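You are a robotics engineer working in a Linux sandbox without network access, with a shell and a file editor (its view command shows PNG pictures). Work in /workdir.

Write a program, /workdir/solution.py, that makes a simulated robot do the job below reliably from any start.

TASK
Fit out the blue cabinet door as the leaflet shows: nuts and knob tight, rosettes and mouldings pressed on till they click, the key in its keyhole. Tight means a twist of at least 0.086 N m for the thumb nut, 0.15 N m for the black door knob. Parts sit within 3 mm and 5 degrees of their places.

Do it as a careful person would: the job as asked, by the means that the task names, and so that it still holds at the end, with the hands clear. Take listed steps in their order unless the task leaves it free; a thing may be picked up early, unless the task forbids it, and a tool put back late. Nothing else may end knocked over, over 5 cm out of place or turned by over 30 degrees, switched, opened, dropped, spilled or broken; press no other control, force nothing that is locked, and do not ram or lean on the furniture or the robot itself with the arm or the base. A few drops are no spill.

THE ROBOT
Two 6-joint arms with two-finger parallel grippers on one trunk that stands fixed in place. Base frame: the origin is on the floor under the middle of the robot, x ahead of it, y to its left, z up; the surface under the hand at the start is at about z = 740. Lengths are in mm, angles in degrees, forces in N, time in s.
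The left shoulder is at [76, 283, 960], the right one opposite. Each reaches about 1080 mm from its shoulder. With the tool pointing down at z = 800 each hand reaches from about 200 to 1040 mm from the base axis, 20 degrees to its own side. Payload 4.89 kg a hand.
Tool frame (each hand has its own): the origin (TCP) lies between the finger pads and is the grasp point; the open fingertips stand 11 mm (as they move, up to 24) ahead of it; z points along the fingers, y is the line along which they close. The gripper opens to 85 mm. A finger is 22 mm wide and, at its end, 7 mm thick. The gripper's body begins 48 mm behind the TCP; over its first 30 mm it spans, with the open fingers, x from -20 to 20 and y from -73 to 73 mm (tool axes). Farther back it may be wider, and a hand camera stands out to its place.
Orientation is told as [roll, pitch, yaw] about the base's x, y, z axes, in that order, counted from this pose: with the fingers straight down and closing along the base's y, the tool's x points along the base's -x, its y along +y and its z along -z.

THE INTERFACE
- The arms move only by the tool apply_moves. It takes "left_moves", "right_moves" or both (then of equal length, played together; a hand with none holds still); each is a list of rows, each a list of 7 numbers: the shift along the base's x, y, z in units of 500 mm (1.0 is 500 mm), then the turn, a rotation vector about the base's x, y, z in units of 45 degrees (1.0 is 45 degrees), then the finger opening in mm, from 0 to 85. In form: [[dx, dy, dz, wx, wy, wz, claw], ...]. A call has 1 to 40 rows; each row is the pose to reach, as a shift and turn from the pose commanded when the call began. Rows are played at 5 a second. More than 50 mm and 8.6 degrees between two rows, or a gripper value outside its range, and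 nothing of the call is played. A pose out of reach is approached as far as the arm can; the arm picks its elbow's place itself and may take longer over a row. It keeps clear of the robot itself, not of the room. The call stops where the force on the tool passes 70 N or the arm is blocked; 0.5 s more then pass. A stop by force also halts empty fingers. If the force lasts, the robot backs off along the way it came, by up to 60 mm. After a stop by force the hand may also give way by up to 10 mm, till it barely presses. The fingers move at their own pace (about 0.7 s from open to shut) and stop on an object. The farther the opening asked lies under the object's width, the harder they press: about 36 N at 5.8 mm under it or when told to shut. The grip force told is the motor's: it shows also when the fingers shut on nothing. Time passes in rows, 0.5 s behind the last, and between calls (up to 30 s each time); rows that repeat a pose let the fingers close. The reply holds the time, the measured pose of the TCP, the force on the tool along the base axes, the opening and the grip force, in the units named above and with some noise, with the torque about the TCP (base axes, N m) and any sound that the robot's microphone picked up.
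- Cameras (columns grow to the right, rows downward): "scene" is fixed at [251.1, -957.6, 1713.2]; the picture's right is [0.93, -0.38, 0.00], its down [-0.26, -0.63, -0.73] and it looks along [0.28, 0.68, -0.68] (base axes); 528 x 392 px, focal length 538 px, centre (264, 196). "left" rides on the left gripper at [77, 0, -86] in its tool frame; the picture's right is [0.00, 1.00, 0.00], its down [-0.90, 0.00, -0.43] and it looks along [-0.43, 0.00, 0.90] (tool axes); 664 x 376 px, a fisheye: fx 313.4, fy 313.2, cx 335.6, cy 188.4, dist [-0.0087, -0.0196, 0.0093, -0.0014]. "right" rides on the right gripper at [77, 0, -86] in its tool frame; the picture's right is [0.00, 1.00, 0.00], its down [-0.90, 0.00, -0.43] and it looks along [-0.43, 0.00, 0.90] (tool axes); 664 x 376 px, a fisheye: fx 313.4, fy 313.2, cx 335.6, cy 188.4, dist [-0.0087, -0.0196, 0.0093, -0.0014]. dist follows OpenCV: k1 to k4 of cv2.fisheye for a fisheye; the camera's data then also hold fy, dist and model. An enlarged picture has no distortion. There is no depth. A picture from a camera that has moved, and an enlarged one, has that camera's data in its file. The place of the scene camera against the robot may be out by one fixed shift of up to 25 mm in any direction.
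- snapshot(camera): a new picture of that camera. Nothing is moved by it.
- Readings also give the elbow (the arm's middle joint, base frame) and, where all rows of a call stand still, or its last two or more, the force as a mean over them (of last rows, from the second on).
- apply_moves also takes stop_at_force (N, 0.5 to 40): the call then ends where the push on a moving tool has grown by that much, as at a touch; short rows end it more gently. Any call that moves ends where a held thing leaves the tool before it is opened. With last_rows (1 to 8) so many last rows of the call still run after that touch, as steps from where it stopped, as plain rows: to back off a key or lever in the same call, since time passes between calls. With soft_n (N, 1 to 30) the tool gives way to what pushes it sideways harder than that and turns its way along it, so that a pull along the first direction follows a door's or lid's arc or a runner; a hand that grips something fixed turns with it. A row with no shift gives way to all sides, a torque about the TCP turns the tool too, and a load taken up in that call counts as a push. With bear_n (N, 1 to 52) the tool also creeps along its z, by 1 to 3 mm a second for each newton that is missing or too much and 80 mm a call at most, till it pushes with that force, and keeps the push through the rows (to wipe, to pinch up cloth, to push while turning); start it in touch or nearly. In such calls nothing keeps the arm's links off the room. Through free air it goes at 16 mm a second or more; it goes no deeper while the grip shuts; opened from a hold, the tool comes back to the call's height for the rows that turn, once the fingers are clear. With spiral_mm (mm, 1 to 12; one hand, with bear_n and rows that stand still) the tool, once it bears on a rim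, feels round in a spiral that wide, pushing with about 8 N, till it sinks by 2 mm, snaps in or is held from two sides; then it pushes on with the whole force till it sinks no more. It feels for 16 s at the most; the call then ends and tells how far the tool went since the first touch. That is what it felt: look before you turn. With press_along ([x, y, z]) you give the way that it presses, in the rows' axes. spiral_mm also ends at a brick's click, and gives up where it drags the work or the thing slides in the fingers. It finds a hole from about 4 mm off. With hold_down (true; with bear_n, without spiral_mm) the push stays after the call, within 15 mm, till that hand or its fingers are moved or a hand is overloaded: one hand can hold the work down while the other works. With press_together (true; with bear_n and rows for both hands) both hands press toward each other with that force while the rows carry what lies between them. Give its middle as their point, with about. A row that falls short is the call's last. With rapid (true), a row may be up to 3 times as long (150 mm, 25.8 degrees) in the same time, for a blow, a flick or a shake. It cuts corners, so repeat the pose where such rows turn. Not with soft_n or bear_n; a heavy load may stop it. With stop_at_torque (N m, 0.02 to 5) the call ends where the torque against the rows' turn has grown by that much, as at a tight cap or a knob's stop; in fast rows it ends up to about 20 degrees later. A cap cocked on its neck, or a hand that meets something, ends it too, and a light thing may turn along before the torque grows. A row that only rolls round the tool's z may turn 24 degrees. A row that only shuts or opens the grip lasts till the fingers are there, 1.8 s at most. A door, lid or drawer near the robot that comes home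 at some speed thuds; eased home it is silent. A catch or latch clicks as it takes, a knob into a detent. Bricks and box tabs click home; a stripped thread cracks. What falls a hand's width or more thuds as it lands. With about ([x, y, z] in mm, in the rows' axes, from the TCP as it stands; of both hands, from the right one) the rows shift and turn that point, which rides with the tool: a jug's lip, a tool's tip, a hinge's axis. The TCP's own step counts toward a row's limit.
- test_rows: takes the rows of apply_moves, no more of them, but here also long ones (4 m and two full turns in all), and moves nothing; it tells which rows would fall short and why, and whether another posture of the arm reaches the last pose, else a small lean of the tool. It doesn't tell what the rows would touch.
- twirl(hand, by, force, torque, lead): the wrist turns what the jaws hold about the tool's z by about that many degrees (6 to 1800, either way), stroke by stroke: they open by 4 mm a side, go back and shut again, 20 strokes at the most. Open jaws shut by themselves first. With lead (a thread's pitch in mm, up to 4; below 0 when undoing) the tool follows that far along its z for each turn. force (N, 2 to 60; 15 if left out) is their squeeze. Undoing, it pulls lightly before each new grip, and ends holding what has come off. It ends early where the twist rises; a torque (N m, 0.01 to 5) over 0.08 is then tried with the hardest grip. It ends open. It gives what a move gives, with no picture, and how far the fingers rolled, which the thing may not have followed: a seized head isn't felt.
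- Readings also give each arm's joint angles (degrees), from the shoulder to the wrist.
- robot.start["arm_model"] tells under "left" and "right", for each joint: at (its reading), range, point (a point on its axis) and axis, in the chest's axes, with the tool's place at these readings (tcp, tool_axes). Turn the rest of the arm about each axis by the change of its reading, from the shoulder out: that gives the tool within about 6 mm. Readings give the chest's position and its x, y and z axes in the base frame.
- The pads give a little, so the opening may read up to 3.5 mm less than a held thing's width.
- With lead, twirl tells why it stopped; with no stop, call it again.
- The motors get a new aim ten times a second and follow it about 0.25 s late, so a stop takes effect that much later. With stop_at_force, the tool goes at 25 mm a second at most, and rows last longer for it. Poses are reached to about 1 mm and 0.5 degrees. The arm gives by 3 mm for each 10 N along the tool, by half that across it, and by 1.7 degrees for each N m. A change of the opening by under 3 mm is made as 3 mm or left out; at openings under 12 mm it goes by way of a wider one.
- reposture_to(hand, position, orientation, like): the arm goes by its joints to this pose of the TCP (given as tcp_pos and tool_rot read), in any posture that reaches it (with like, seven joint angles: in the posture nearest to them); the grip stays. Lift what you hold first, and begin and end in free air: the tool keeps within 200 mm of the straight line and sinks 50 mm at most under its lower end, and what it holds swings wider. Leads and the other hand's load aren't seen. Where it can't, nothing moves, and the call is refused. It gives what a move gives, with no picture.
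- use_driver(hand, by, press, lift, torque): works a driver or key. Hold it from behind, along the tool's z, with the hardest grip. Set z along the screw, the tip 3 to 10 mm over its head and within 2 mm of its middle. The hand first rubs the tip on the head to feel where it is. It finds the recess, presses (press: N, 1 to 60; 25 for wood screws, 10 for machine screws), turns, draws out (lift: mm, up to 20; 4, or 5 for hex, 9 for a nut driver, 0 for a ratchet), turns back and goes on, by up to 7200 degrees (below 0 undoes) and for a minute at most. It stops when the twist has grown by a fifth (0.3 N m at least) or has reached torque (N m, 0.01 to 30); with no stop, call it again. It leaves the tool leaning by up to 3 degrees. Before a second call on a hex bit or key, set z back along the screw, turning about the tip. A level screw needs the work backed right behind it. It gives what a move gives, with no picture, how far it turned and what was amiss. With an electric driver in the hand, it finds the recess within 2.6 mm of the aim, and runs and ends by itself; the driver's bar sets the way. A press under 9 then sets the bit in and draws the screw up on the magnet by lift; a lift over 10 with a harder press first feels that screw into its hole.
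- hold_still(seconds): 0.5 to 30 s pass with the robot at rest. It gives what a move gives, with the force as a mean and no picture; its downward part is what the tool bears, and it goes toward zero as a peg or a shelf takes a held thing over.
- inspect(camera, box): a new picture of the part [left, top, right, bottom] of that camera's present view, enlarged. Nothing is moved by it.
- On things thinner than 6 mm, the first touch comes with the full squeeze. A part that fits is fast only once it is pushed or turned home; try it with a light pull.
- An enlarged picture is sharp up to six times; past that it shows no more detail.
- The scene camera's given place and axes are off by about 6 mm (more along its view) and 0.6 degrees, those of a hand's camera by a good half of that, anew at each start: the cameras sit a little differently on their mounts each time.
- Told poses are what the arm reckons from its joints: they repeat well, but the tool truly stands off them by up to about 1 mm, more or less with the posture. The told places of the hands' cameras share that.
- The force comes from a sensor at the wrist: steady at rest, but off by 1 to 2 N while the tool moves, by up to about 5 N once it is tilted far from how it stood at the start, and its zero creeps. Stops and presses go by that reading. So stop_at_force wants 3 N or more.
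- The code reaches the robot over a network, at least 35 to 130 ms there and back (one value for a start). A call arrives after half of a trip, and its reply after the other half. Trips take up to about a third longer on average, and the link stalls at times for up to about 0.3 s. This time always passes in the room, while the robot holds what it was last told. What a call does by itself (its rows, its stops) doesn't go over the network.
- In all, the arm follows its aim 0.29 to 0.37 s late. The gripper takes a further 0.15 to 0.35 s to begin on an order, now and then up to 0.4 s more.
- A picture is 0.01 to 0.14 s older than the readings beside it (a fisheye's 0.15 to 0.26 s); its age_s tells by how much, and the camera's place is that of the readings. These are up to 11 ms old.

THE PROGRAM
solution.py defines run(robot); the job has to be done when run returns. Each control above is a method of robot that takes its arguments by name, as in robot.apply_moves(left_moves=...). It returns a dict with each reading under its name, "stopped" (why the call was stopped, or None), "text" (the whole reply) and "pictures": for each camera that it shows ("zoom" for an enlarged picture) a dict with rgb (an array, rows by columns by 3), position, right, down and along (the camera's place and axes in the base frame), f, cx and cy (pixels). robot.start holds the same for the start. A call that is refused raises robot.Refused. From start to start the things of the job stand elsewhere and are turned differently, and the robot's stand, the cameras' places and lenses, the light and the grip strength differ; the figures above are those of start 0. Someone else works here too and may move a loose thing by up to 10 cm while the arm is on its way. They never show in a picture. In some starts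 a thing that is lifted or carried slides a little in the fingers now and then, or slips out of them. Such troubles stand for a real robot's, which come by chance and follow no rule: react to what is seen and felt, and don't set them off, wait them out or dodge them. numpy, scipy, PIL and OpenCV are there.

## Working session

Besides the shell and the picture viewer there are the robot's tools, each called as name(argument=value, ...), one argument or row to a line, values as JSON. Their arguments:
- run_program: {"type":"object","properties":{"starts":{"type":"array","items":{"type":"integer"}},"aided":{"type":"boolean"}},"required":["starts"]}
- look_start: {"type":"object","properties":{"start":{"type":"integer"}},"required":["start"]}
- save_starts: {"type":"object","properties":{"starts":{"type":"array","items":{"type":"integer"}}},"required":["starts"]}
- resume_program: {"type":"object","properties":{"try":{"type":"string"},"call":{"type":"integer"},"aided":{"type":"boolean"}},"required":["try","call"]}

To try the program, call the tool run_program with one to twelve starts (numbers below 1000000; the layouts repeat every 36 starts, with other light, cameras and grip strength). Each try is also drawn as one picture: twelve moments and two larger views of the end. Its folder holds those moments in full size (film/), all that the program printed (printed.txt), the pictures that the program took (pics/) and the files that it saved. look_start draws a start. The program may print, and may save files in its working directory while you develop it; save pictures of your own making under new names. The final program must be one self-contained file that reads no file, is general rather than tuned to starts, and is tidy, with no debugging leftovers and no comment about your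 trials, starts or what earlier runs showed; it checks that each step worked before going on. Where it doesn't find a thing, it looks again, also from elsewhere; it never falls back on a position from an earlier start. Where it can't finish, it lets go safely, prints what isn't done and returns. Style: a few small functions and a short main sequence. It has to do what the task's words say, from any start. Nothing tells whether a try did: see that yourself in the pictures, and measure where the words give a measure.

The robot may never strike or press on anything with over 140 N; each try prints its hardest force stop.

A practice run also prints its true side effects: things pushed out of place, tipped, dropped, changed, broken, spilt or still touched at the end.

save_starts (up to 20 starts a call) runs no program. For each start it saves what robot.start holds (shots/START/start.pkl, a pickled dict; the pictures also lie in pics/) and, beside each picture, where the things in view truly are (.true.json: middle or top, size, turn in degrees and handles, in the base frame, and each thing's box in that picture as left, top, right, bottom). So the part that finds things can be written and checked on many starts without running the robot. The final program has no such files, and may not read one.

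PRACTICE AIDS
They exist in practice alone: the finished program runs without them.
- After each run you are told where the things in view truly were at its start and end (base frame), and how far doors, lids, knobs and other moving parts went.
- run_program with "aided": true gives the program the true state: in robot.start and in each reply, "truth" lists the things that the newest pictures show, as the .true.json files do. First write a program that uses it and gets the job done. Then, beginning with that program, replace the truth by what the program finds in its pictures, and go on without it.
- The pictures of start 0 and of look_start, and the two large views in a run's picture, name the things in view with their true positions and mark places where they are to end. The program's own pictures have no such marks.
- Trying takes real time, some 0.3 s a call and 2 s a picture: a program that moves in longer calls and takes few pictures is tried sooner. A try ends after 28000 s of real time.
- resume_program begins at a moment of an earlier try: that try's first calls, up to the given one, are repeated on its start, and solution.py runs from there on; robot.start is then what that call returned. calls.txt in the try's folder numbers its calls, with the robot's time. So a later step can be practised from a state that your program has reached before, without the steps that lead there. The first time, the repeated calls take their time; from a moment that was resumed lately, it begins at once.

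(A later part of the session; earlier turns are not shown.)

```bash
cd /workdir; cat src/a_geometry* src/b_arm*
```

```text
"""Fits out the blue cabinet door in the leaflet's order.

Lengths are in mm, angles in degrees. A pose is [x, y, z, roll, pitch, yaw] in the base frame, a frame its 4 x 4
matrix. A hand's frame has its origin at the TCP, the fingers along -z, closing along y, and the camera toward -x.
"""
import itertools
from collections import Counter, namedtuple
from dataclasses import dataclass
from functools import cache, cached_property

import cv2
import numpy as np
from scipy.spatial import ConvexHull, cKDTree
from scipy.spatial.transform import Rotation

# ---------------------------------------------------------------- geometry

TABLE, DOOR_TOP = 740.0, 772.0
DOWN = np.array([0, 0, -1.0])
RANDOM = np.random.default_rng(0)

# An upright box with rounded corners, in the frame of the thing that it belongs to.
Prism = namedtuple('Prism', 'x y half_x half_y corner bottom top')


def disc(radius, bottom, top, x=0, y=0):
    return Prism(x, y, radius, radius, radius, bottom, top)


def block(x0, x1, y0, y1, bottom, top):
    return Prism((x0 + x1) / 2, (y0 + y1) / 2, abs(x1 - x0) / 2, abs(y1 - y0) / 2, 0, bottom, top)


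def frames(poses):
    poses = np.asarray(poses, float)
    result = np.zeros(poses.shape[:-1] + (4, 4))
    turns = Rotation.from_euler('xyz', poses[..., 3:].reshape(-1, 3), degrees=True)
    result[..., :3, :3] = turns.as_matrix().reshape(poses.shape[:-1] + (3, 3))
    result[..., :3, 3], result[..., 3, 3] = poses[..., :3], 1
    return result


def frame(x=0, y=0, z=0, yaw=0, pitch=0, roll=0):
    return frames([x, y, z, roll, pitch, yaw])


def poses_of(matrices):
    turns = Rotation.from_matrix(matrices[..., :3, :3]).as_euler('xyz', degrees=True)
    return np.concatenate([matrices[..., :3, 3], turns], -1)


def apply(matrices, points):
    return np.asarray(points) @ np.swapaxes(matrices[..., :3, :3], -1, -2) + matrices[..., None, :3, 3]


def inverse(matrix):
    return np.linalg.inv(matrix)


def length(vectors):
    return np.linalg.norm(vectors, axis=-1)


def unit(vectors):
    return vectors / (length(vectors)[..., None] + 1e-9)


def wrap(angle, period=360):
    return (angle + period / 2) % period - period / 2


def raised(pose, height):
    return pose + np.array([0, 0, height, 0, 0, 0])


def rim(prism, z, spacing=3.0):
    """Points round the prism's outline at the height z, counter-clockwise."""
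    turn = np.radians(np.linspace(0, 90, 13 if prism.corner else 1))
    corners = [np.array([sx * (prism.half_x - prism.corner), sy * (prism.half_y - prism.corner)])
               + prism.corner * np.c_[np.cos(turn + i * np.pi / 2), np.sin(turn + i * np.pi / 2)]
               for i, (sx, sy) in enumerate([(1, 1), (-1, 1), (-1, -1), (1, -1)])]
    flat = np.vstack(corners) + [prism.x, prism.y]
    return resample(np.c_[flat, np.full(len(flat), z)], spacing)


def resample(loop, spacing):
    """Evenly spaced points along a closed polygon."""
    loop = np.vstack([loop, loop[0]])
    along = np.r_[0, np.cumsum(length(np.diff(loop, axis=0)))]
    count = max(24, int(along[-1] / spacing))
    steps = (np.arange(count) + 0.5) * along[-1] / count
    return np.stack([np.interp(steps, along, column) for column in loop.T], -1)


def cloud(prisms, spacing=3.0):
    return np.vstack([rim(prism, z, spacing) for prism in prisms for z in (prism.bottom, prism.top)])


def distance(prism, points):
    """Signed distance of the points (in its own frame) from a prism."""
    qx = np.abs(points[..., 0] - prism.x) - prism.half_x + prism.corner
    qy = np.abs(points[..., 1] - prism.y) - prism.half_y + prism.corner
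    side = np.hypot(np.maximum(qx, 0), np.maximum(qy, 0)) + np.minimum(np.maximum(qx, qy), 0) - prism.corner
    up = np.maximum(points[..., 2] - prism.top, prism.bottom - points[..., 2])
    return np.hypot(np.maximum(side, 0), np.maximum(up, 0)) + np.minimum(np.maximum(side, up), 0)


def clearance(points, obstacles):
    """Signed distance of the points from the nearest of some obstacles, each a frame with its prisms."""
    points = np.float32(points)
    return np.min([distance(prism, local) for place, prisms in obstacles
                   for local in [apply(np.float32(inverse(place)), points)] for prism in prisms], 0)


# ---------------------------------------------------------------- the bench, in the frame of the door's top face

STUDS = [(97, y) for y in (107, 63, -63, -107)]
KNOB_STUD, KEYHOLE = (-96, 0), (-96, -58)
CORNERS = [(x, y) for x in (64, -64) for y in (102, -102)]
DOWELS = CORNERS + [(x, y) for x in (64, -64) for y in (60, -60)] + [(x, y) for x in (30, -30) for y in (102, -102)]
DOOR = [block(s * 51, s * 115, -150, 150, -32, 0) for s in (1, -1)] \
    + [block(-115, 115, s * 89, s * 150, -32, 0) for s in (1, -1)] \
    + [block(-18, 18, s * 134, s * 175, -32, 11) for s in (1, -1)] \
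    + [disc(3, 0, 13, *stud) for stud in STUDS] + [disc(3, 0, 18, *KNOB_STUD)] \
    + [disc(2.5, 0, 8, *dowel) for dowel in DOWELS]
ROOM = [block(-400, 600, -1200, 700, -90, -32.5),  # table
        block(-900, 600, 620, 900, -90, 1200), block(420, 700, -1200, 900, -90, 1200),  # walls
        block(-125, 190, -800, -465, -32, 95), block(170, 420, -1100, -520, -32, 240)]  # the next work place
TRUNK = block(-250, 170, -500, 500, 0, 1060)  # in the base frame
WORK_AREA = block(-330, 410, -480, 600, -32, 60)
LEAFLET_WIDTH, LEAFLET_HEIGHT = 420, 304
SHEET = frame(pitch=31)  # the leaflet leans back from its foot
LEAFLET = [(SHEET, [block(0, 60, -211, 211, 0, LEAFLET_HEIGHT)]),
           (np.eye(4), [block(0, 195, -211, 211, 0, 3), block(70, 195, -211, 211, 0, 110)])]


# ---------------------------------------------------------------- arms

class Trouble(Exception):
    """A step did not work out, but may be tried again."""


class Lost(Exception):
    """There is no way to go on."""


def fingertip(opening):
    """How far the fingertips stand ahead of the TCP."""
    return np.sqrt(57.15 ** 2 - (opening / 2 - 5.5) ** 2) - 33


def finger(opening, side):
    """Points on one finger's end, in the hand's frame."""
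    profile = [(0, 0), (3.5, 0), (7, 0), (10, 6), (13.5, 6), (0, 8), (0, 18), (13.5, 18), (0, 30), (13.5, 30)]
    return np.array([(x, side * (opening / 2 + y), z - fingertip(opening))
                     for x in np.linspace(-11, 11, 5) for y, z in profile])


@cache
def gripper(opening):
    """Balls (x, y, z, radius) in the hand's frame that cover the gripper and its camera, with a margin."""
    end = np.array([opening / 2, -fingertip(opening)])
    joints = [(12, *end + (8, 46), 9), (7, *end + (16, 37), 7)]
    joints += [(6, *(1 - share) * (end + (25, 51)) + share * np.array([56, 72]), 10 + 5 * share) for share in (0, 0.5, 1)]
    balls = [(sx * x, sy * y, z, radius) for x, y, z, radius in joints for sx in (1, -1) for sy in (1, -1)]
    balls += [(0, y, 70, 24) for y in (-25, 0, 25)] + [(0, 0, z, 52) for z in (110, 150, 190)]
    balls += [(-80, y, 98, 30) for y in (-15, 15)] + [(42, 0, 102, 28)]
    tips = np.vstack([finger(opening, 1), finger(opening, -1)])
    return np.vstack([np.c_[tips, np.zeros(len(tips))], balls])


class Arm:
    CAMERA = np.array([[0, 0.9031, 0.4292, -77], [1, 0, 0, 0], [0, 0.4292, -0.9031, 86], [0, 0, 0, 1]])

    def __init__(self, robot, side):
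        self.robot, self.side, self.reply = robot, side, robot.start
        self.sign = 1 if side == 'left' else -1
        self.shoulder = np.array([60, self.sign * 420, 960.0])
        self.rest = np.array([330, 295 if side == 'left' else -400, 1060, 0, 0, 0.0])
        self.aim, self.claw = self.pose, 85.0  # what was last commanded
        self.camera_error, self.table_hue = np.eye(4), (0, 0)
        self.door = None
        self.clicks = 0

    def reading(self, name):
        return np.array(self.reply[f'{self.side}_{name}'], float)

    @property
    def pose(self):
        return self.unwound(np.r_[self.reading('tcp_pos'), self.reading('tool_rot')])

    @property
    def width(self):
        return float(self.reading('grip_width'))

    @property
    def resting(self):
        return length(self.pose[:3] - self.rest[:3]) < 20

    def heading(self, wrist):
        out = wrist[..., :2] - self.shoulder[:2]
        return np.arctan2(out[..., 1], out[..., 0]) + self.sign * np.arcsin(np.minimum(133.3 / length(out), 1))

    def unwound(self, poses):
        """The poses with their yaw counted the way round that the wrist can turn."""
        poses = np.array(poses, float)
        heading = np.degrees(self.heading(poses))
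        poses[..., 5] = heading + wrap(poses[..., 5] - heading)
        return poses

    def links(self, hands):
        """For each hand frame: balls that cover the wrist and forearm, and how much reach is left."""
        up = hands[:, :3, 2]
        wrist = hands[:, :3, 3] + 242.2 * up
        heading = self.heading(wrist)
        ahead = np.c_[np.cos(heading), np.sin(heading), 0 * heading]
        left = np.cross([0, 0, 1], ahead)
        axis = unit(np.cross(left, up))
        bend = wrist - 99.7 * axis
        forearm = bend + self.sign * 127 * left
        out, rise = ((bend - self.shoulder) * ahead).sum(1), bend[:, 2] - self.shoulder[2]
        span = np.hypot(out, rise)
        lift = np.arctan2(rise, out) + np.arccos(np.clip((425 ** 2 + span ** 2 - 392 ** 2) / (850 * span), -1, 1))
        elbow = self.shoulder + 425 * (np.cos(lift)[:, None] * ahead + np.sin(lift)[:, None] * [0, 0, 1])
        centres = [wrist, bend] + [forearm + share * (elbow - forearm) for share in (0, 0.25, 0.5, 1)]
        roll = np.degrees(np.arccos(np.clip((axis * hands[:, :3, 0]).sum(1), -1, 1)))
        spare = np.minimum.reduce([808 - span, span - 200, out - 40, 167 - roll, 400 * (0.87 - np.abs((up * left).sum(1)))])
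        return np.stack(centres, 1), np.array([68, 68, 70, 62, 62, 78]), spare

    def gaps(self, poses, opening, obstacles, load=None):
        """For each pose, the gap left to each obstacle, and last the reach that is left. Under zero is a clash."""
        hands = frames(np.atleast_2d(poses))
        balls = gripper(opening) if load is None else np.vstack([gripper(opening), np.c_[load, 0 * load[:, 0]]])
        centres, radii, spare = self.links(hands)
        points = np.concatenate([apply(hands, balls[:, :3]), centres], 1).astype(np.float32)
        radii = np.r_[balls[:, 3], radii]
        gaps = []
        for place, prisms in obstacles:
            local = apply(inverse(place).astype(np.float32), points)
            gaps += [(distance(prism, local) - radii).min(1) for prism in prisms]
        return np.stack(gaps + [spare], 1)

    def call(self, control, **arguments):
        try:
            self.reply = getattr(self.robot, control)(**arguments)
        except self.robot.Refused as refusal:
            raise Trouble(f'a call was refused: {refusal}') from refusal
        self.aim = self.pose
        self.clicks += 'snap' in self.reply['text']
        return self.reply['stopped']

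    def play(self, poses, claw=None, **options):
        """One call through these poses. Returns why it was stopped, or None."""
        self.claw = self.claw if claw is None else claw
        here, ahead = frames(self.aim), frames(poses)
        turns = Rotation.from_matrix(ahead[:, :3, :3] @ here[:3, :3].T).as_rotvec(degrees=True)
        rows = np.c_[(ahead[:, :3, 3] - here[:3, 3]) / 500, turns / 45, np.full(len(ahead), self.claw)]
        stop = self.call('apply_moves', **{self.side + '_moves': rows.tolist()}, **options)
        if not stop and 'bear_n' not in options and length(self.pose - poses[-1]) < 2.5:
            self.aim = 0.6 * poses[-1] + 0.4 * self.pose  # friction makes a single reading differ by chance
        return stop

    def move(self, target, claw=None, step=44, **options):
        """Goes in a straight line. Returns why the move was stopped, or None."""
        way = line(self.aim, self.unwound(target), step)
        rows = 20 if length(way[-1, 3:] - way[0, 3:]) > 160 else 40
        for first in range(0, len(way), rows):
            stop = self.play(way[first:first + rows], claw, **options)
            if stop:
                return stop
        return None

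    def reach(self, target, claw=None, **options):
        """A move that has to get there."""
        stop = self.move(target, claw, **options)
        if stop:
            raise Trouble(f'the {self.side} arm was {stop}')

    def stay(self, claw=None, rows=3, **options):
        return self.play([self.aim] * rows, claw, **options)

    def picture(self, point=None, radius=0):
        """An enlarged picture, taken at rest, of the middle of the camera's view or of a ball round a point."""
        self.stay(rows=1)
        middle, half = np.array([336, 188]), 188
        if point is not None:
            local = apply(inverse(frames(self.pose) @ self.CAMERA), [point])[0]
            half = np.clip(313 * radius / length(local), 75, 188)
            middle = np.clip(middle + 313 * unit(local[:2]) * np.arccos(unit(local)[2]), half, 2 * middle - half - [8, 0])
        reply = self.robot.inspect(camera=self.side, box=[int(side) for side in (*middle - half, *middle + half)])
        return View(reply['pictures']['zoom'], self.camera_error, frames(self.pose), self.width, self.table_hue)


def line(start, end, step=44):
    """Poses on the straight way to the end, no farther apart than a row may be."""
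    roll, pitch, yaw = np.abs(end[3:] - start[3:])
    count = int(max(length(end[:3] - start[:3]) / step, np.hypot(roll + yaw, pitch) / 7.5)) + 1
    return np.linspace(start, end, count + 1)[1:]
```

```bash
cd /workdir; cat src/c_view* src/d_parts*
```

```text
# ---------------------------------------------------------------- pictures

class View:
    """A picture with its camera."""

    def __init__(self, picture, error=np.eye(4), hand=None, opening=85, table_hue=(0, 0)):
        self.rgb = np.ascontiguousarray(picture['rgb'])
        self.told = np.eye(4)
        self.told[:3] = np.array([picture[name] for name in ('right', 'down', 'along', 'position')]).T
        self.camera = self.told @ error
        self.focal, self.centre = picture['f'], np.array([picture['cx'], picture['cy']])
        self.fisheye = picture.get('model') == 'fisheye'
        self.free = np.ones(self.rgb.shape[:2], np.uint8)
        self.table_hue = table_hue
        if hand is not None:
            self.hide(apply(hand, cloud([block(-22, 22, -76, 76, 47, 55)])))
            for side in (1, -1):
                tip = [finger(opening, side) + [x, -1.5 * side, -2] for x in (-2, 2)]
                root = [(x, side * y, 55) for x in (-22, 22) for y in (opening / 2 - 8, 76)]
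                self.hide(apply(hand, np.vstack(tip + [root])))

    @cached_property
    def shades(self):
        return cv2.GaussianBlur(np.sqrt(np.float32(self.rgb)), (0, 0), 0.9)

    @cached_property
    def logs(self):
        return np.log(cv2.GaussianBlur(np.float32(self.rgb), (0, 0), 0.9) + 8)

    @property
    def hues(self):
        return self.logs[..., :2] - self.logs[..., 1:]

    def paint(self, image, points, value):
        """Fills what the convex body round these points covers in the picture."""
        points = points[unit(points - self.eye) @ self.camera[:3, 2] > 0.1]
        if len(points):
            cv2.fillConvexPoly(image, cv2.convexHull(self.pixels(points).astype(np.int32)), value)

    def hide(self, points):
        self.paint(self.free, points, 0)

    def cover(self, obstacles):
        """For each pixel, the height under which the obstacles, the hand or the picture's border hide things."""
        heights = np.zeros(self.free.shape, np.float32)
        layers = [apply(place, rim(prism, z, 8)) for place, prisms in obstacles for prism in prisms
                  for z in np.arange(prism.top, prism.bottom, -5)]
        for layer in sorted(layers, key=lambda layer: layer[:, 2].min()):
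            self.paint(heights, layer, layer[:, 2].min())
        return np.where(np.pad(self.free[1:-1, 1:-1], 1), heights, np.inf)

    @property
    def eye(self):
        return self.camera[:3, 3]

    def pixels(self, points, camera=None):
        camera = self.camera if camera is None else camera
        local = (points - camera[:3, 3]) @ camera[:3, :3]
        if self.fisheye:
            return self.centre + self.focal * unit(local[..., :2]) * np.arccos(unit(local)[..., 2:])
        return self.centre + self.focal * local[..., :2] / np.maximum(local[..., 2:], 1)

    def sample(self, image, pixels, how=cv2.INTER_LINEAR):
        return cv2.remap(image, np.clip(pixels, -9, 9999).astype(np.float32), None, how)

    def sees(self, pixels):
        return self.sample(self.free, pixels, cv2.INTER_NEAREST) > 0

    def edges(self, pixels, normals, reach, colour):
        """How far along each normal the strongest edge within reach (pixels) lies, and its strength.

        colour: the weights of red, green and blue that should drop at the edge, or None for any change.
        """
        offsets = np.linspace(-1, 1, 33) * np.maximum(reach, 2)[:, None]
        probes = pixels[:, None] + offsets[..., None] * normals[:, None]
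        drops = self.sample(self.shades, probes - 0.8 * normals[:, None], cv2.INTER_CUBIC) \
            - self.sample(self.shades, probes + 0.8 * normals[:, None], cv2.INTER_CUBIC)
        steps = length(drops) if colour is None else drops @ unit(np.array(colour))
        best, each = steps.argmax(1), np.arange(len(steps))
        usable = (best % 32 > 0) & self.sees(probes + 3 * normals[:, None]).all(1) \
            & self.sees(probes - 3 * normals[:, None]).all(1)
        return offsets[each, best], steps[each, best] * usable


def grid(place, area, z, scale):
    """Points that cover an area of a frame's plane at the height z: rows along x, columns along y."""
    x = np.arange(area.x - area.half_x, area.x + area.half_x, scale)
    y = np.arange(area.y - area.half_y, area.y + area.half_y, scale)
    return apply(place, np.stack(np.broadcast_arrays(x[:, None], y[None], z), -1))


def strokes(*loops):
    """Each point of some closed loops, paired with one a little farther along its loop."""
    return np.vstack([np.stack([loop, loop + 0.1 * (np.roll(loop, -1, 0) - np.roll(loop, 1, 0))], 1) for loop in loops])


def fit_edges(views, outline, placing, start, reaches, colour=None, stiffness=0.02):
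    """Finds the values that lay a model's edges on those of the pictures.

    outline(eye) gives strokes in the model's frame, counter-clockwise as seen from that point; placing(values, view)
    gives the model's frame and the camera's. Returns the values and the share of the visible edge that was found.
    """
    values, share = np.array(start, float), 0
    for reach in reaches:
        slopes, misses, strengths, visible = [], [], [], 0
        for view in views:
            place, camera = placing(values, view)
            points, farther = np.swapaxes(outline(apply(inverse(place), [camera[:3, 3]])[0]), 0, 1)

            def pixels(trial, points=points):
                model, lens = placing(trial, view)
                return view.pixels(apply(model, points), lens)

            at = pixels(values)
            normals = unit(pixels(values, farther) - at)[:, ::-1] * [-1, 1]
            zoom = view.focal / np.maximum((apply(place, points) - camera[:3, 3]) @ camera[:3, 2], 1)
            offset, strength = view.edges(at, normals, reach * zoom, colour)
            moves = [((pixels(values + 0.05 * nudge) - at) * normals).sum(1) / 0.05 for nudge in np.eye(len(values))]
            slopes.append(np.stack(moves, 1) / zoom[:, None])
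            misses.append(offset / zoom)
            strengths.append(strength)
            visible += view.sees(at[:, None]).sum()
        slopes, misses, trust = np.vstack(slopes), np.concatenate(misses), np.clip(np.concatenate(strengths) - 0.2, 0, 1)
        change = np.zeros(len(values))
        for tolerance in reach * np.array([1, 0.5, 0.25, 0.15, 0.15, 0.15]):
            weighted = slopes.T * trust / (1 + ((misses - slopes @ change) / tolerance) ** 2)
            change = np.linalg.solve(weighted @ slopes + stiffness * np.eye(len(values)),
                                     weighted @ misses - stiffness * (values - start))
        values += change
        share = trust @ (np.abs(misses - slopes @ change) < 0.4 * reach) / max(visible, 20)
    return values, share


def rough_door(views):
    """The door's frame, to a few mm, from where the pictures show a blue frame of its size."""
    points, votes, best = grid(np.eye(4), block(300, 1100, -500, 500, 0, 0), DOOR_TOP, 2.0), 0, []
    for view in views:
        colours = view.sample(view.rgb, view.pixels(points)).astype(float)
        seen = view.sees(view.pixels(points)) & (colours.sum(2) > 120)
        blue = (colours[..., 2] - colours[..., 0]) / (colours.sum(2) + 30)
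        if seen.any():
            votes = votes + seen * np.where(blue - np.median(blue[seen]) > 0.08, 1, -1) * (1 if view.fisheye else 0.5)
    for yaw in range(-30, 31, 2):
        x, y, _ = np.moveaxis(np.abs(grid(frame(yaw=-yaw), block(-220, 221, -220, 221, 0, 0), 0, 2.0)), -1, 0)
        shape = 2.0 * ((x < 115) & (y < 150) & ((x > 51) | (y > 89))) - ((x < 130) & (y < 165))
        score = cv2.filter2D(votes.astype(np.float32), -1, shape.astype(np.float32), borderType=cv2.BORDER_CONSTANT)
        best.append((score.max(), *points.reshape(-1, 3)[score.argmax()], yaw))
    return frame(*max(best)[1:])


DOOR_EDGE = strokes(rim(block(-115, 115, -150, 150, 0, 0), 0))
DOOR_EDGES = np.vstack([DOOR_EDGE, strokes(rim(block(-60, 60, -98, 98, 0, 0), 0), rim(block(-51, 51, -89, 89, 0, 0), -5))])


def calibrate(views, door):
    """The door's frame, the camera's error on its mount and the fit's share, from one hand's pictures of the door."""
    def placing(values, view):
        return door @ frame(values[0], values[1], 0, values[2]), view.told @ frames(values[3:])

    values, _ = fit_edges(views, lambda eye: DOOR_EDGE, placing, np.zeros(9), (14, 10, 6, 3))
    values, share = fit_edges(views, lambda eye: DOOR_EDGES, placing, values, (1.5, 1, 0.8))
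    return placing(values, views[0])[0], frames(values[3:]), share


def door_shift(view, door):
    """By how much the door seems shifted from its frame in one close picture, which the arm's own error causes."""
    values, _ = fit_edges([view], lambda eye: DOOR_EDGES, lambda shift, view: (frame(*shift) @ door, view.camera),
                          np.zeros(2), (2, 1.2, 0.8), stiffness=1)
    return frame(*values)


def find_leaflet(views, door):
    """The frame of the middle of the leaflet's foot, from where bright paper of its outline borders on darker."""
    best = np.array([190.0, 0, 0])
    for spread, steps, margin in (((72, 200, 20), (8, 8, 2.5), 9), ((9, 9, 3), (1.5, 1.5, 0.5), 2.5)):
        trials = best + np.array(list(itertools.product(*[np.arange(-s, s + 0.1, d) for s, d in zip(spread, steps)])))
        sheets = door @ frames(np.insert(trials, 2, np.array([[TABLE - DOOR_TOP, 0, 0]]).T, 1)) @ SHEET
        inside, outside = ([(0, y, m) for y in np.linspace(-190, 190, 14)]
                           + [(0, s * (LEAFLET_WIDTH / 2 - m), z) for s in (1, -1) for z in np.linspace(20, 200, 7)]
                           for m in (margin, -margin))
        score = 0
        for view in views:
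            inner, outer = view.pixels(apply(sheets, inside)), view.pixels(apply(sheets, outside))
            white = view.logs.min(2)
            step = np.clip(view.sample(white, inner) - view.sample(white, outer), -0.15, 0.15)
            score = score + (step * view.sees(inner) * view.sees(outer)).sum(1)
        best = trials[score.argmax()]
    return door @ frame(best[0], best[1], TABLE - DOOR_TOP, best[2])


# ---------------------------------------------------------------- shapes

UNDERSIDE = frame(roll=180)


def lathe(*profile):
    return cloud([disc(radius, z, z) for radius, z in profile], 1.0)


def box(*spans):
    return np.array(list(itertools.product(*spans)), float)


def circle(radius, x=0, y=0):
    return rim(disc(radius, 0, 0, x, y), 0)


def oblong(x0, x1, y0, y1):
    return rim(block(x0, x1, y0, y1, 0, 0), 0, 1.5)


def directions(count):
    """Unit vectors, evenly spread."""
    z, turn = (np.arange(count) + 0.5) * 2 / count - 1, np.arange(count) * np.pi * (3 - np.sqrt(5))
    return np.c_[np.sqrt(1 - z ** 2) * np.cos(turn), np.sqrt(1 - z ** 2) * np.sin(turn), z]


SIGHTS, DOWNS = directions(300), cKDTree(directions(3000))
NEAREST_SIGHT = cKDTree(SIGHTS).query(unit(box(*[range(-20, 21)] * 3)))[1].reshape(41, 41, 41)


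def silhouette(bodies, eye):
    """Strokes round the convex bodies that these sets of points span, as seen together from the eye."""
    along = unit(bodies[0].mean(0) - eye)
    across = unit(np.cross(along, [0.8, 0.6, 0.01]))

    def flat(points):
        local = (points - eye) @ np.c_[across, np.cross(across, along), along]
        return np.float32(local[:, :2] / local[:, 2:])

    hulls = [body[cv2.convexHull(flat(body), returnPoints=False).ravel()] for body in bodies]
    edges = []
    for hull in hulls:
        edge = strokes(resample(hull, 1.5))
        for other in (flat(other) for other in hulls if other is not hull):
            edge = edge[[cv2.pointPolygonTest(other, point.tolist(), True) < -0.003 for point in flat(edge[:, 0])]]
        edges.append(edge)
    return np.vstack(edges)


class Shape:
    """A part's whole form: convex bodies, flat faces (each a frame with its loops) and blind holes in the underside."""

    def __init__(self, bodies, faces=(), sockets=()):
        self.bodies, self.sockets = bodies, sockets
        self.faces = [*faces, *[(UNDERSIDE, [circle(2.9, x)[::-2]]) for x in sockets]]
        corners = np.vstack([body[ConvexHull(body).simplices] for body in bodies])
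        areas = length(np.cross(corners[:, 1] - corners[:, 0], corners[:, 2] - corners[:, 0])) / 2
        picks = RANDOM.choice(len(areas), int(min(1.5 * areas.sum(), 12000)), p=areas / areas.sum())
        self.skin = np.einsum('ni,nij->nj', RANDOM.dirichlet([1, 1, 1], len(picks)), corners[picks])
        self.hull = np.vstack(bodies)[ConvexHull(np.vstack(bodies)).vertices]
        self.size, self.middle = np.ptp(self.hull, axis=0), self.skin.mean(0)
        self.radius = length(self.hull - self.middle).max()

    @cached_property
    def outlines(self):
        """For each of the SIGHTS, strokes along the edges that show from there."""
        result = []
        for eye in self.middle + 260 * SIGHTS:
            edges = np.vstack([silhouette(self.bodies, eye)] + [apply(face, strokes(*loops)) for face, loops in self.faces
                                                                if unit(eye - face[:3, 3]) @ face[:3, 2] > 0.25])
            result.append(edges[np.linspace(0, len(edges) - 1, 60).astype(int)])
        return np.float32(result)

    @cached_property
    def rests(self):
        """For each of the DOWNS in the part's frame, where 'down' comes to point when it is let go on a level top."""
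        downs, spokes = DOWNS.data, self.hull - self.middle
        for step in np.geomspace(0.06, 0.004, 110):
            low = spokes[(downs @ spokes.T).argmax(1)]
            downs = unit(downs - step * unit(low - (low * downs).sum(1)[:, None] * downs))
        return np.where(downs[:, 2:] < -0.99, DOWN, downs)

    def settled(self, places, doubt=1):
        """The frames, tipped over as the part would tip: the worst way that so many nearby tilts lead to."""
        ends = self.rests[DOWNS.query(-places[:, 2, :3], doubt)[1].reshape(len(places), -1)]
        downs = np.einsum('nij,nj->ni', places[:, :3, :3], ends[np.arange(len(ends)), ends[..., 2].argmax(1)])
        pivots = apply(places, self.hull[(places[:, 2, :3] @ self.hull.T).argmin(1), None])
        tips = np.tile(np.eye(4), (len(places), 1, 1))
        tips[:, :3, :3] = Rotation.from_rotvec(unit(np.cross(downs, DOWN))
                                               * np.arccos(np.clip(downs @ DOWN, -1, 1))[:, None]).as_matrix()
        tips[:, :3, 3] = (pivots - apply(tips, pivots))[:, 0]
        return self.stood(tips @ places, pivots[:, 0, 2])

    def stood(self, places, level):
        """The frames, raised or lowered till the part's lowest point is at the level."""
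        places = places.copy()
        places[..., 2, 3] += level - self.bottom(places)
        return places

    def bottom(self, places):
        return (places[..., 2, :3] @ self.hull.T).min(-1) + places[..., 2, 3]


# ---------------------------------------------------------------- parts

# step: weights of log red, green and blue that make the step from the table to the material about 1 or more.
# edge: weights of the colours that drop most sharply at its edge.
# least, most: the range of its red-to-green and green-to-blue log ratios, counted from the table's.
Material = namedtuple('Material', 'step edge least most')
BRASS = Material((3, 0, -3), (1, 0, -1), (0.08, 0.38), (0.5, 2))
WOOD = Material((6, 0, -6), (1, 0, -1), (0.13, 0.13), (0.33, 0.4))
CREAM = Material((2, 3, 2), (1, 1, 1), (-0.1, -0.12), (0.17, 0.3))
RED = Material((4, -4, 0), (1, -1, 0), (0.25, -0.3), (1, 0.1))
BLACK = Material((11.5, -26, 11.5), (-1, -1, -1), (-0.15, -0.2), (0.25, 0.25))
STEEL = Material(None, None, (-0.15, -0.2), (0.2, 0.3))


class Grip(namedtuple('Grip', 'hand width flaw')):
    """The hand's frame in the part's, the width between the fingers, and how much speaks against it."""

    @property
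    def opening(self):
        return min(max(round(self.width) + 6, 14), 85)


@dataclass(eq=False)
class Kind:
    """What one sort of part is like, in a frame at the middle of its underside."""
    name: str
    material: Material
    period: int  # the turn after which it looks the same, 0 if it is round
    shape: Shape
    solid: list  # prisms that cover it
    mark: Prism = None  # the outline by which it is sought on the table, between two heights
    rims: list = ()  # the sharp edges by which it is measured from above
    domes: list = ()  # and the rounded pieces
    width: float = 0  # what the fingers close on
    pinch: float = 0  # how high their tips go
    holds: list = (np.eye(4),)  # where they may take it

    def outline(self, eye):
        return np.vstack([strokes(loop) for loop in self.rims] + ([silhouette(self.domes, eye)] if self.domes else []))

    def grips(self, leans=(0,)):
        """The grips in which it is fitted. A leaning hand pinches by a corner."""
        yaws = range(0, 360, 180 if self.period and self is not PANEL else 15)
        hands = [frame(0, 0, self.pinch + 3 * np.sin(np.radians(abs(lean))), 0, lean)
                 @ frame(-8 * np.sign(lean), 0, fingertip(self.width)) for lean in leans]
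        return [Grip(hold @ frame(yaw=yaw) @ hand, self.width, 0.5 * abs(hold[0, 3]))
                for hold in self.holds for yaw in yaws for hand in hands]


def moulding(name, half, dowel):
    crest = ((-7, 9), (-5, 12.2), (0, 13), (5, 12.2), (7, 9))
    top = np.array([(s * half, s * y, z) for s in (1, -1) for y, z in ((-9, 9), *crest, (9, 9))], float)
    faces = [(UNDERSIDE, [oblong(-half, half, -9, 9)])] \
        + [(frame(0, 9 * s, 4.5, roll=-90 * s), [oblong(-half, half, -4.5, 4.5)]) for s in (1, -1)] \
        + [(frame(half * s, 0, 4.5, pitch=90 * s), [oblong(-4.5, 4.5, -9, 9)]) for s in (1, -1)]
    shape = Shape([box((-half, half), (-9, 9), (0, 9)), top[np.abs(top[:, 1]) < 9]], faces, (dowel, -dowel))
    return Kind(name, CREAM, 180, shape, [block(-half, half, -9, 9, 0, 13)], block(-half, half, -9, 9, 10, 10),
                rims=[resample(top, 1.5)], width=18, pinch=2,
                holds=[frame(x) for x in (0, 18, -18, 36, -36, 54, -54, 72, -72) if abs(x) < half - 10])


def hinge():
    knuckle = [apply(frame(0, 18, 6, pitch=90), lathe(*profile))
               for profile in (((5.8, -26), (5.8, 26)), ((1.5, -33), (3.5, -30), (3.5, 30), (1.5, 33)))]
    bodies = [box((-35.8, 35.8), (-23.1, 12.6), (0, 3))] + knuckle
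    holes = [circle(2.7, x)[::-1] for x in (22, -22)]
    faces = [(frame(0, -6, 3), holes), (frame(0, -6, 0, pitch=180), holes + [oblong(-35.8, 35.8, -17.1, 18.6)])]
    return Kind('hinge', BRASS, 360, Shape(bodies, faces),
                [block(-36, 36, -24, 12, 0, 3), block(-33, 33, 12, 24, 0, 12)], block(-35, 35, -24, 23, 3, 6),
                rims=[hole + [0, -6, 1.5] for hole in holes], domes=bodies, width=12, pinch=4,
                holds=[frame(x, 18) for x in (0, 12, -12)])


def turned(name, material, profiles, solid, mark, dome, pinch, bore=0):
    """A round part, with a hole right through it or a blind one."""
    (foot, _), (_, top) = profiles[0][0], profiles[-1][-1]
    holes = [circle(bore)[::-1]] if bore else []
    faces = [(UNDERSIDE, [circle(foot), *holes])] + [(frame(z=top), [hole]) for hole in holes]
    shape = Shape([lathe(*profile) for profile in profiles], faces, () if bore else (0,))
    return Kind(name, material, 0, shape, solid, mark, domes=[lathe(*dome)], width=2 * solid[0].corner, pinch=pinch)


HINGE, SHORT, LONG = hinge(), moulding('short moulding', 50, 30), moulding('long moulding', 88, 60)
NUT = turned('thumb nut', BRASS, [((8.2, 0), (9, 3), (9, 14), (5.5, 18), (0.1, 20))],
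             [disc(9, 0, 15), disc(6, 0, 20)], disc(9, 3, 12), ((8.3, 6), (9, 12), (5.5, 17), (2, 20)), 5.4)
PLATE = turned('backplate', BRASS, [((17, 0), (17, 6.5), (14, 8), (3.5, 9))],
               [disc(17, 0, 9)], disc(17, 2, 7), ((17, 0), (17, 6.5), (14, 8)), 1.5, bore=3.5)
KNOB = turned('knob', BLACK, [((11, 0), (11, 3), (7, 6)), ((7, 6), (7, 11)),
                              ((7, 11), (16, 18), (16, 26), (15, 28), (8, 31.3), (0.1, 32))],
              [disc(16, 0, 32)], disc(15, 22, 27), ((15, 23), (15, 27), (8, 31.5)), 13)
ROSETTE = turned('rosette', CREAM, [((13, 0), (13, 14), (3, 15.5))],
                 [disc(13, 0, 16)], disc(13, 14, 14), ((13, 0), (13, 14)), 3)
BOARD = block(-97.5, 97.5, -59.5, 59.5, 0, 4)
PANEL = Kind('panel', RED, 180, Shape([box((-97.5, 97.5), (-59.5, 59.5), (0, 4)), lathe((16, 4), (16, 16))]),
             [BOARD, disc(16, 0, 18)], BOARD._replace(bottom=4), rims=[rim(BOARD, 4)], width=32, pinch=6)
BOW = frame(z=46, roll=90)
KEY = Kind('key', STEEL, 360,
           Shape([lathe((1.2, 0), (3, 2), (2.8, 35)), lathe((3, 22), (4.2, 24), (3, 26)), box((0, 11), (-1.5, 1.5), (3, 11)),
                  apply(BOW, lathe((12, -2), (12, 2)))],
                 [(BOW @ frame(z=2 * s, yaw=0, pitch=90 - 90 * s), [circle(12), circle(3.5, 0, 3.5)[::-2]]) for s in (1, -1)]),
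           [block(-3, 3, -3, 3, 0, 34), block(0, 11, -2, 2, 3, 11), block(-12, 12, -2, 2, 34, 58)],
           width=4, pinch=39)
KEY_TIP = frame(-4, 0, 8, pitch=5)  # the key stands in its holder, leaning toward its bit
WOOD_BLOCK, WOOD_CORNERS = block(-28, 28, -22, 22, 0, 22), box((-28, 28), (-22, 22), (0, 22))
HOLDER = Kind('key holder', WOOD, 180, Shape([WOOD_CORNERS]),
              [WOOD_BLOCK, block(-12, 12, -4, 4, 0, 66)], WOOD_BLOCK._replace(bottom=22), domes=[WOOD_CORNERS])
UPRIGHT_KINDS = [HINGE, NUT, PLATE, KNOB, PANEL, ROSETTE, SHORT, LONG, HOLDER]

# The leaflet's steps. entry: how far above its seat a part meets its stud, dowel or hole. rest: how far above it
# the part stops before it is screwed or pressed home.
Seat = namedtuple('Seat', 'kind place entry rest')
SEATS = [Seat(HINGE, frame(103, y, 0, -90), 13, 0) for y in (85, -85)] \
    + [Seat(NUT, frame(*stud, 3), 10, 5) for stud in STUDS] \
    + [Seat(PLATE, frame(*KNOB_STUD), 18, 0), Seat(KNOB, frame(*KNOB_STUD, 9), 9, 6.2)] \
    + [Seat(PANEL, frame(0, 0, -5, 90), 13, 0)] \
    + [Seat(ROSETTE, frame(*corner), 8, 1.3) for corner in CORNERS] \
    + [Seat(SHORT, frame(0, y), 8, 1.3) for y in (102, -102)] \
    + [Seat(LONG, frame(x, 0, 0, 90), 8, 1.3) for x in (64, -64)] \
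    + [Seat(KEY, frame(*KEYHOLE, -16, -90), 17, 0)]
THREADS = {NUT: 0.12, KNOB: 0.2}  # the twist to tighten with, N m
PUSHES = {ROSETTE: 25, SHORT: 35, LONG: 35}  # N


@dataclass(eq=False)
class Part:
    kind: Kind
    place: np.ndarray
    quality: float = 0.0  # how well the pictures bear it out
    sure: bool = False  # whether it is known which way up it lies
    examined: bool = False  # whether it was placed from pictures all round

    @property
    def at(self):
        return self.place[:3, 3]

    @property
    def middle(self):
        return apply(self.place, [self.kind.shape.middle])[0]

    @property
    def bottom(self):
        return self.kind.shape.bottom(self.place)

    @property
    def upright(self):
        """Whether it stands the right way up on the table."""
        return self.kind in UPRIGHT_KINDS and self.place[2, 2] > 0.9999 and abs(self.at[2] - TABLE) < 0.1

    def matches(self, other):
        """Whether the other is this part again. If so, its frame is turned the way round that this one's is."""
        turn = poses_of(inverse(self.place) @ other.place)[5]
        rest = wrap(turn, self.kind.period) if self.kind.period else 0
        if other.kind is not self.kind or length(other.at - self.at) > 5 or abs(rest) > 8:
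            return False
        other.place = other.place @ frame(yaw=rest - turn)
        return True

    def overlaps(self, other):
        return any(distance(a.kind.mark, apply(inverse(a.place) @ b.place, probes(b.kind.mark, 4)[0])
                            * [1, 1, 0] + [0, 0, a.kind.mark.top]).min() <= 0 for a, b in ((self, other), (other, self)))
```

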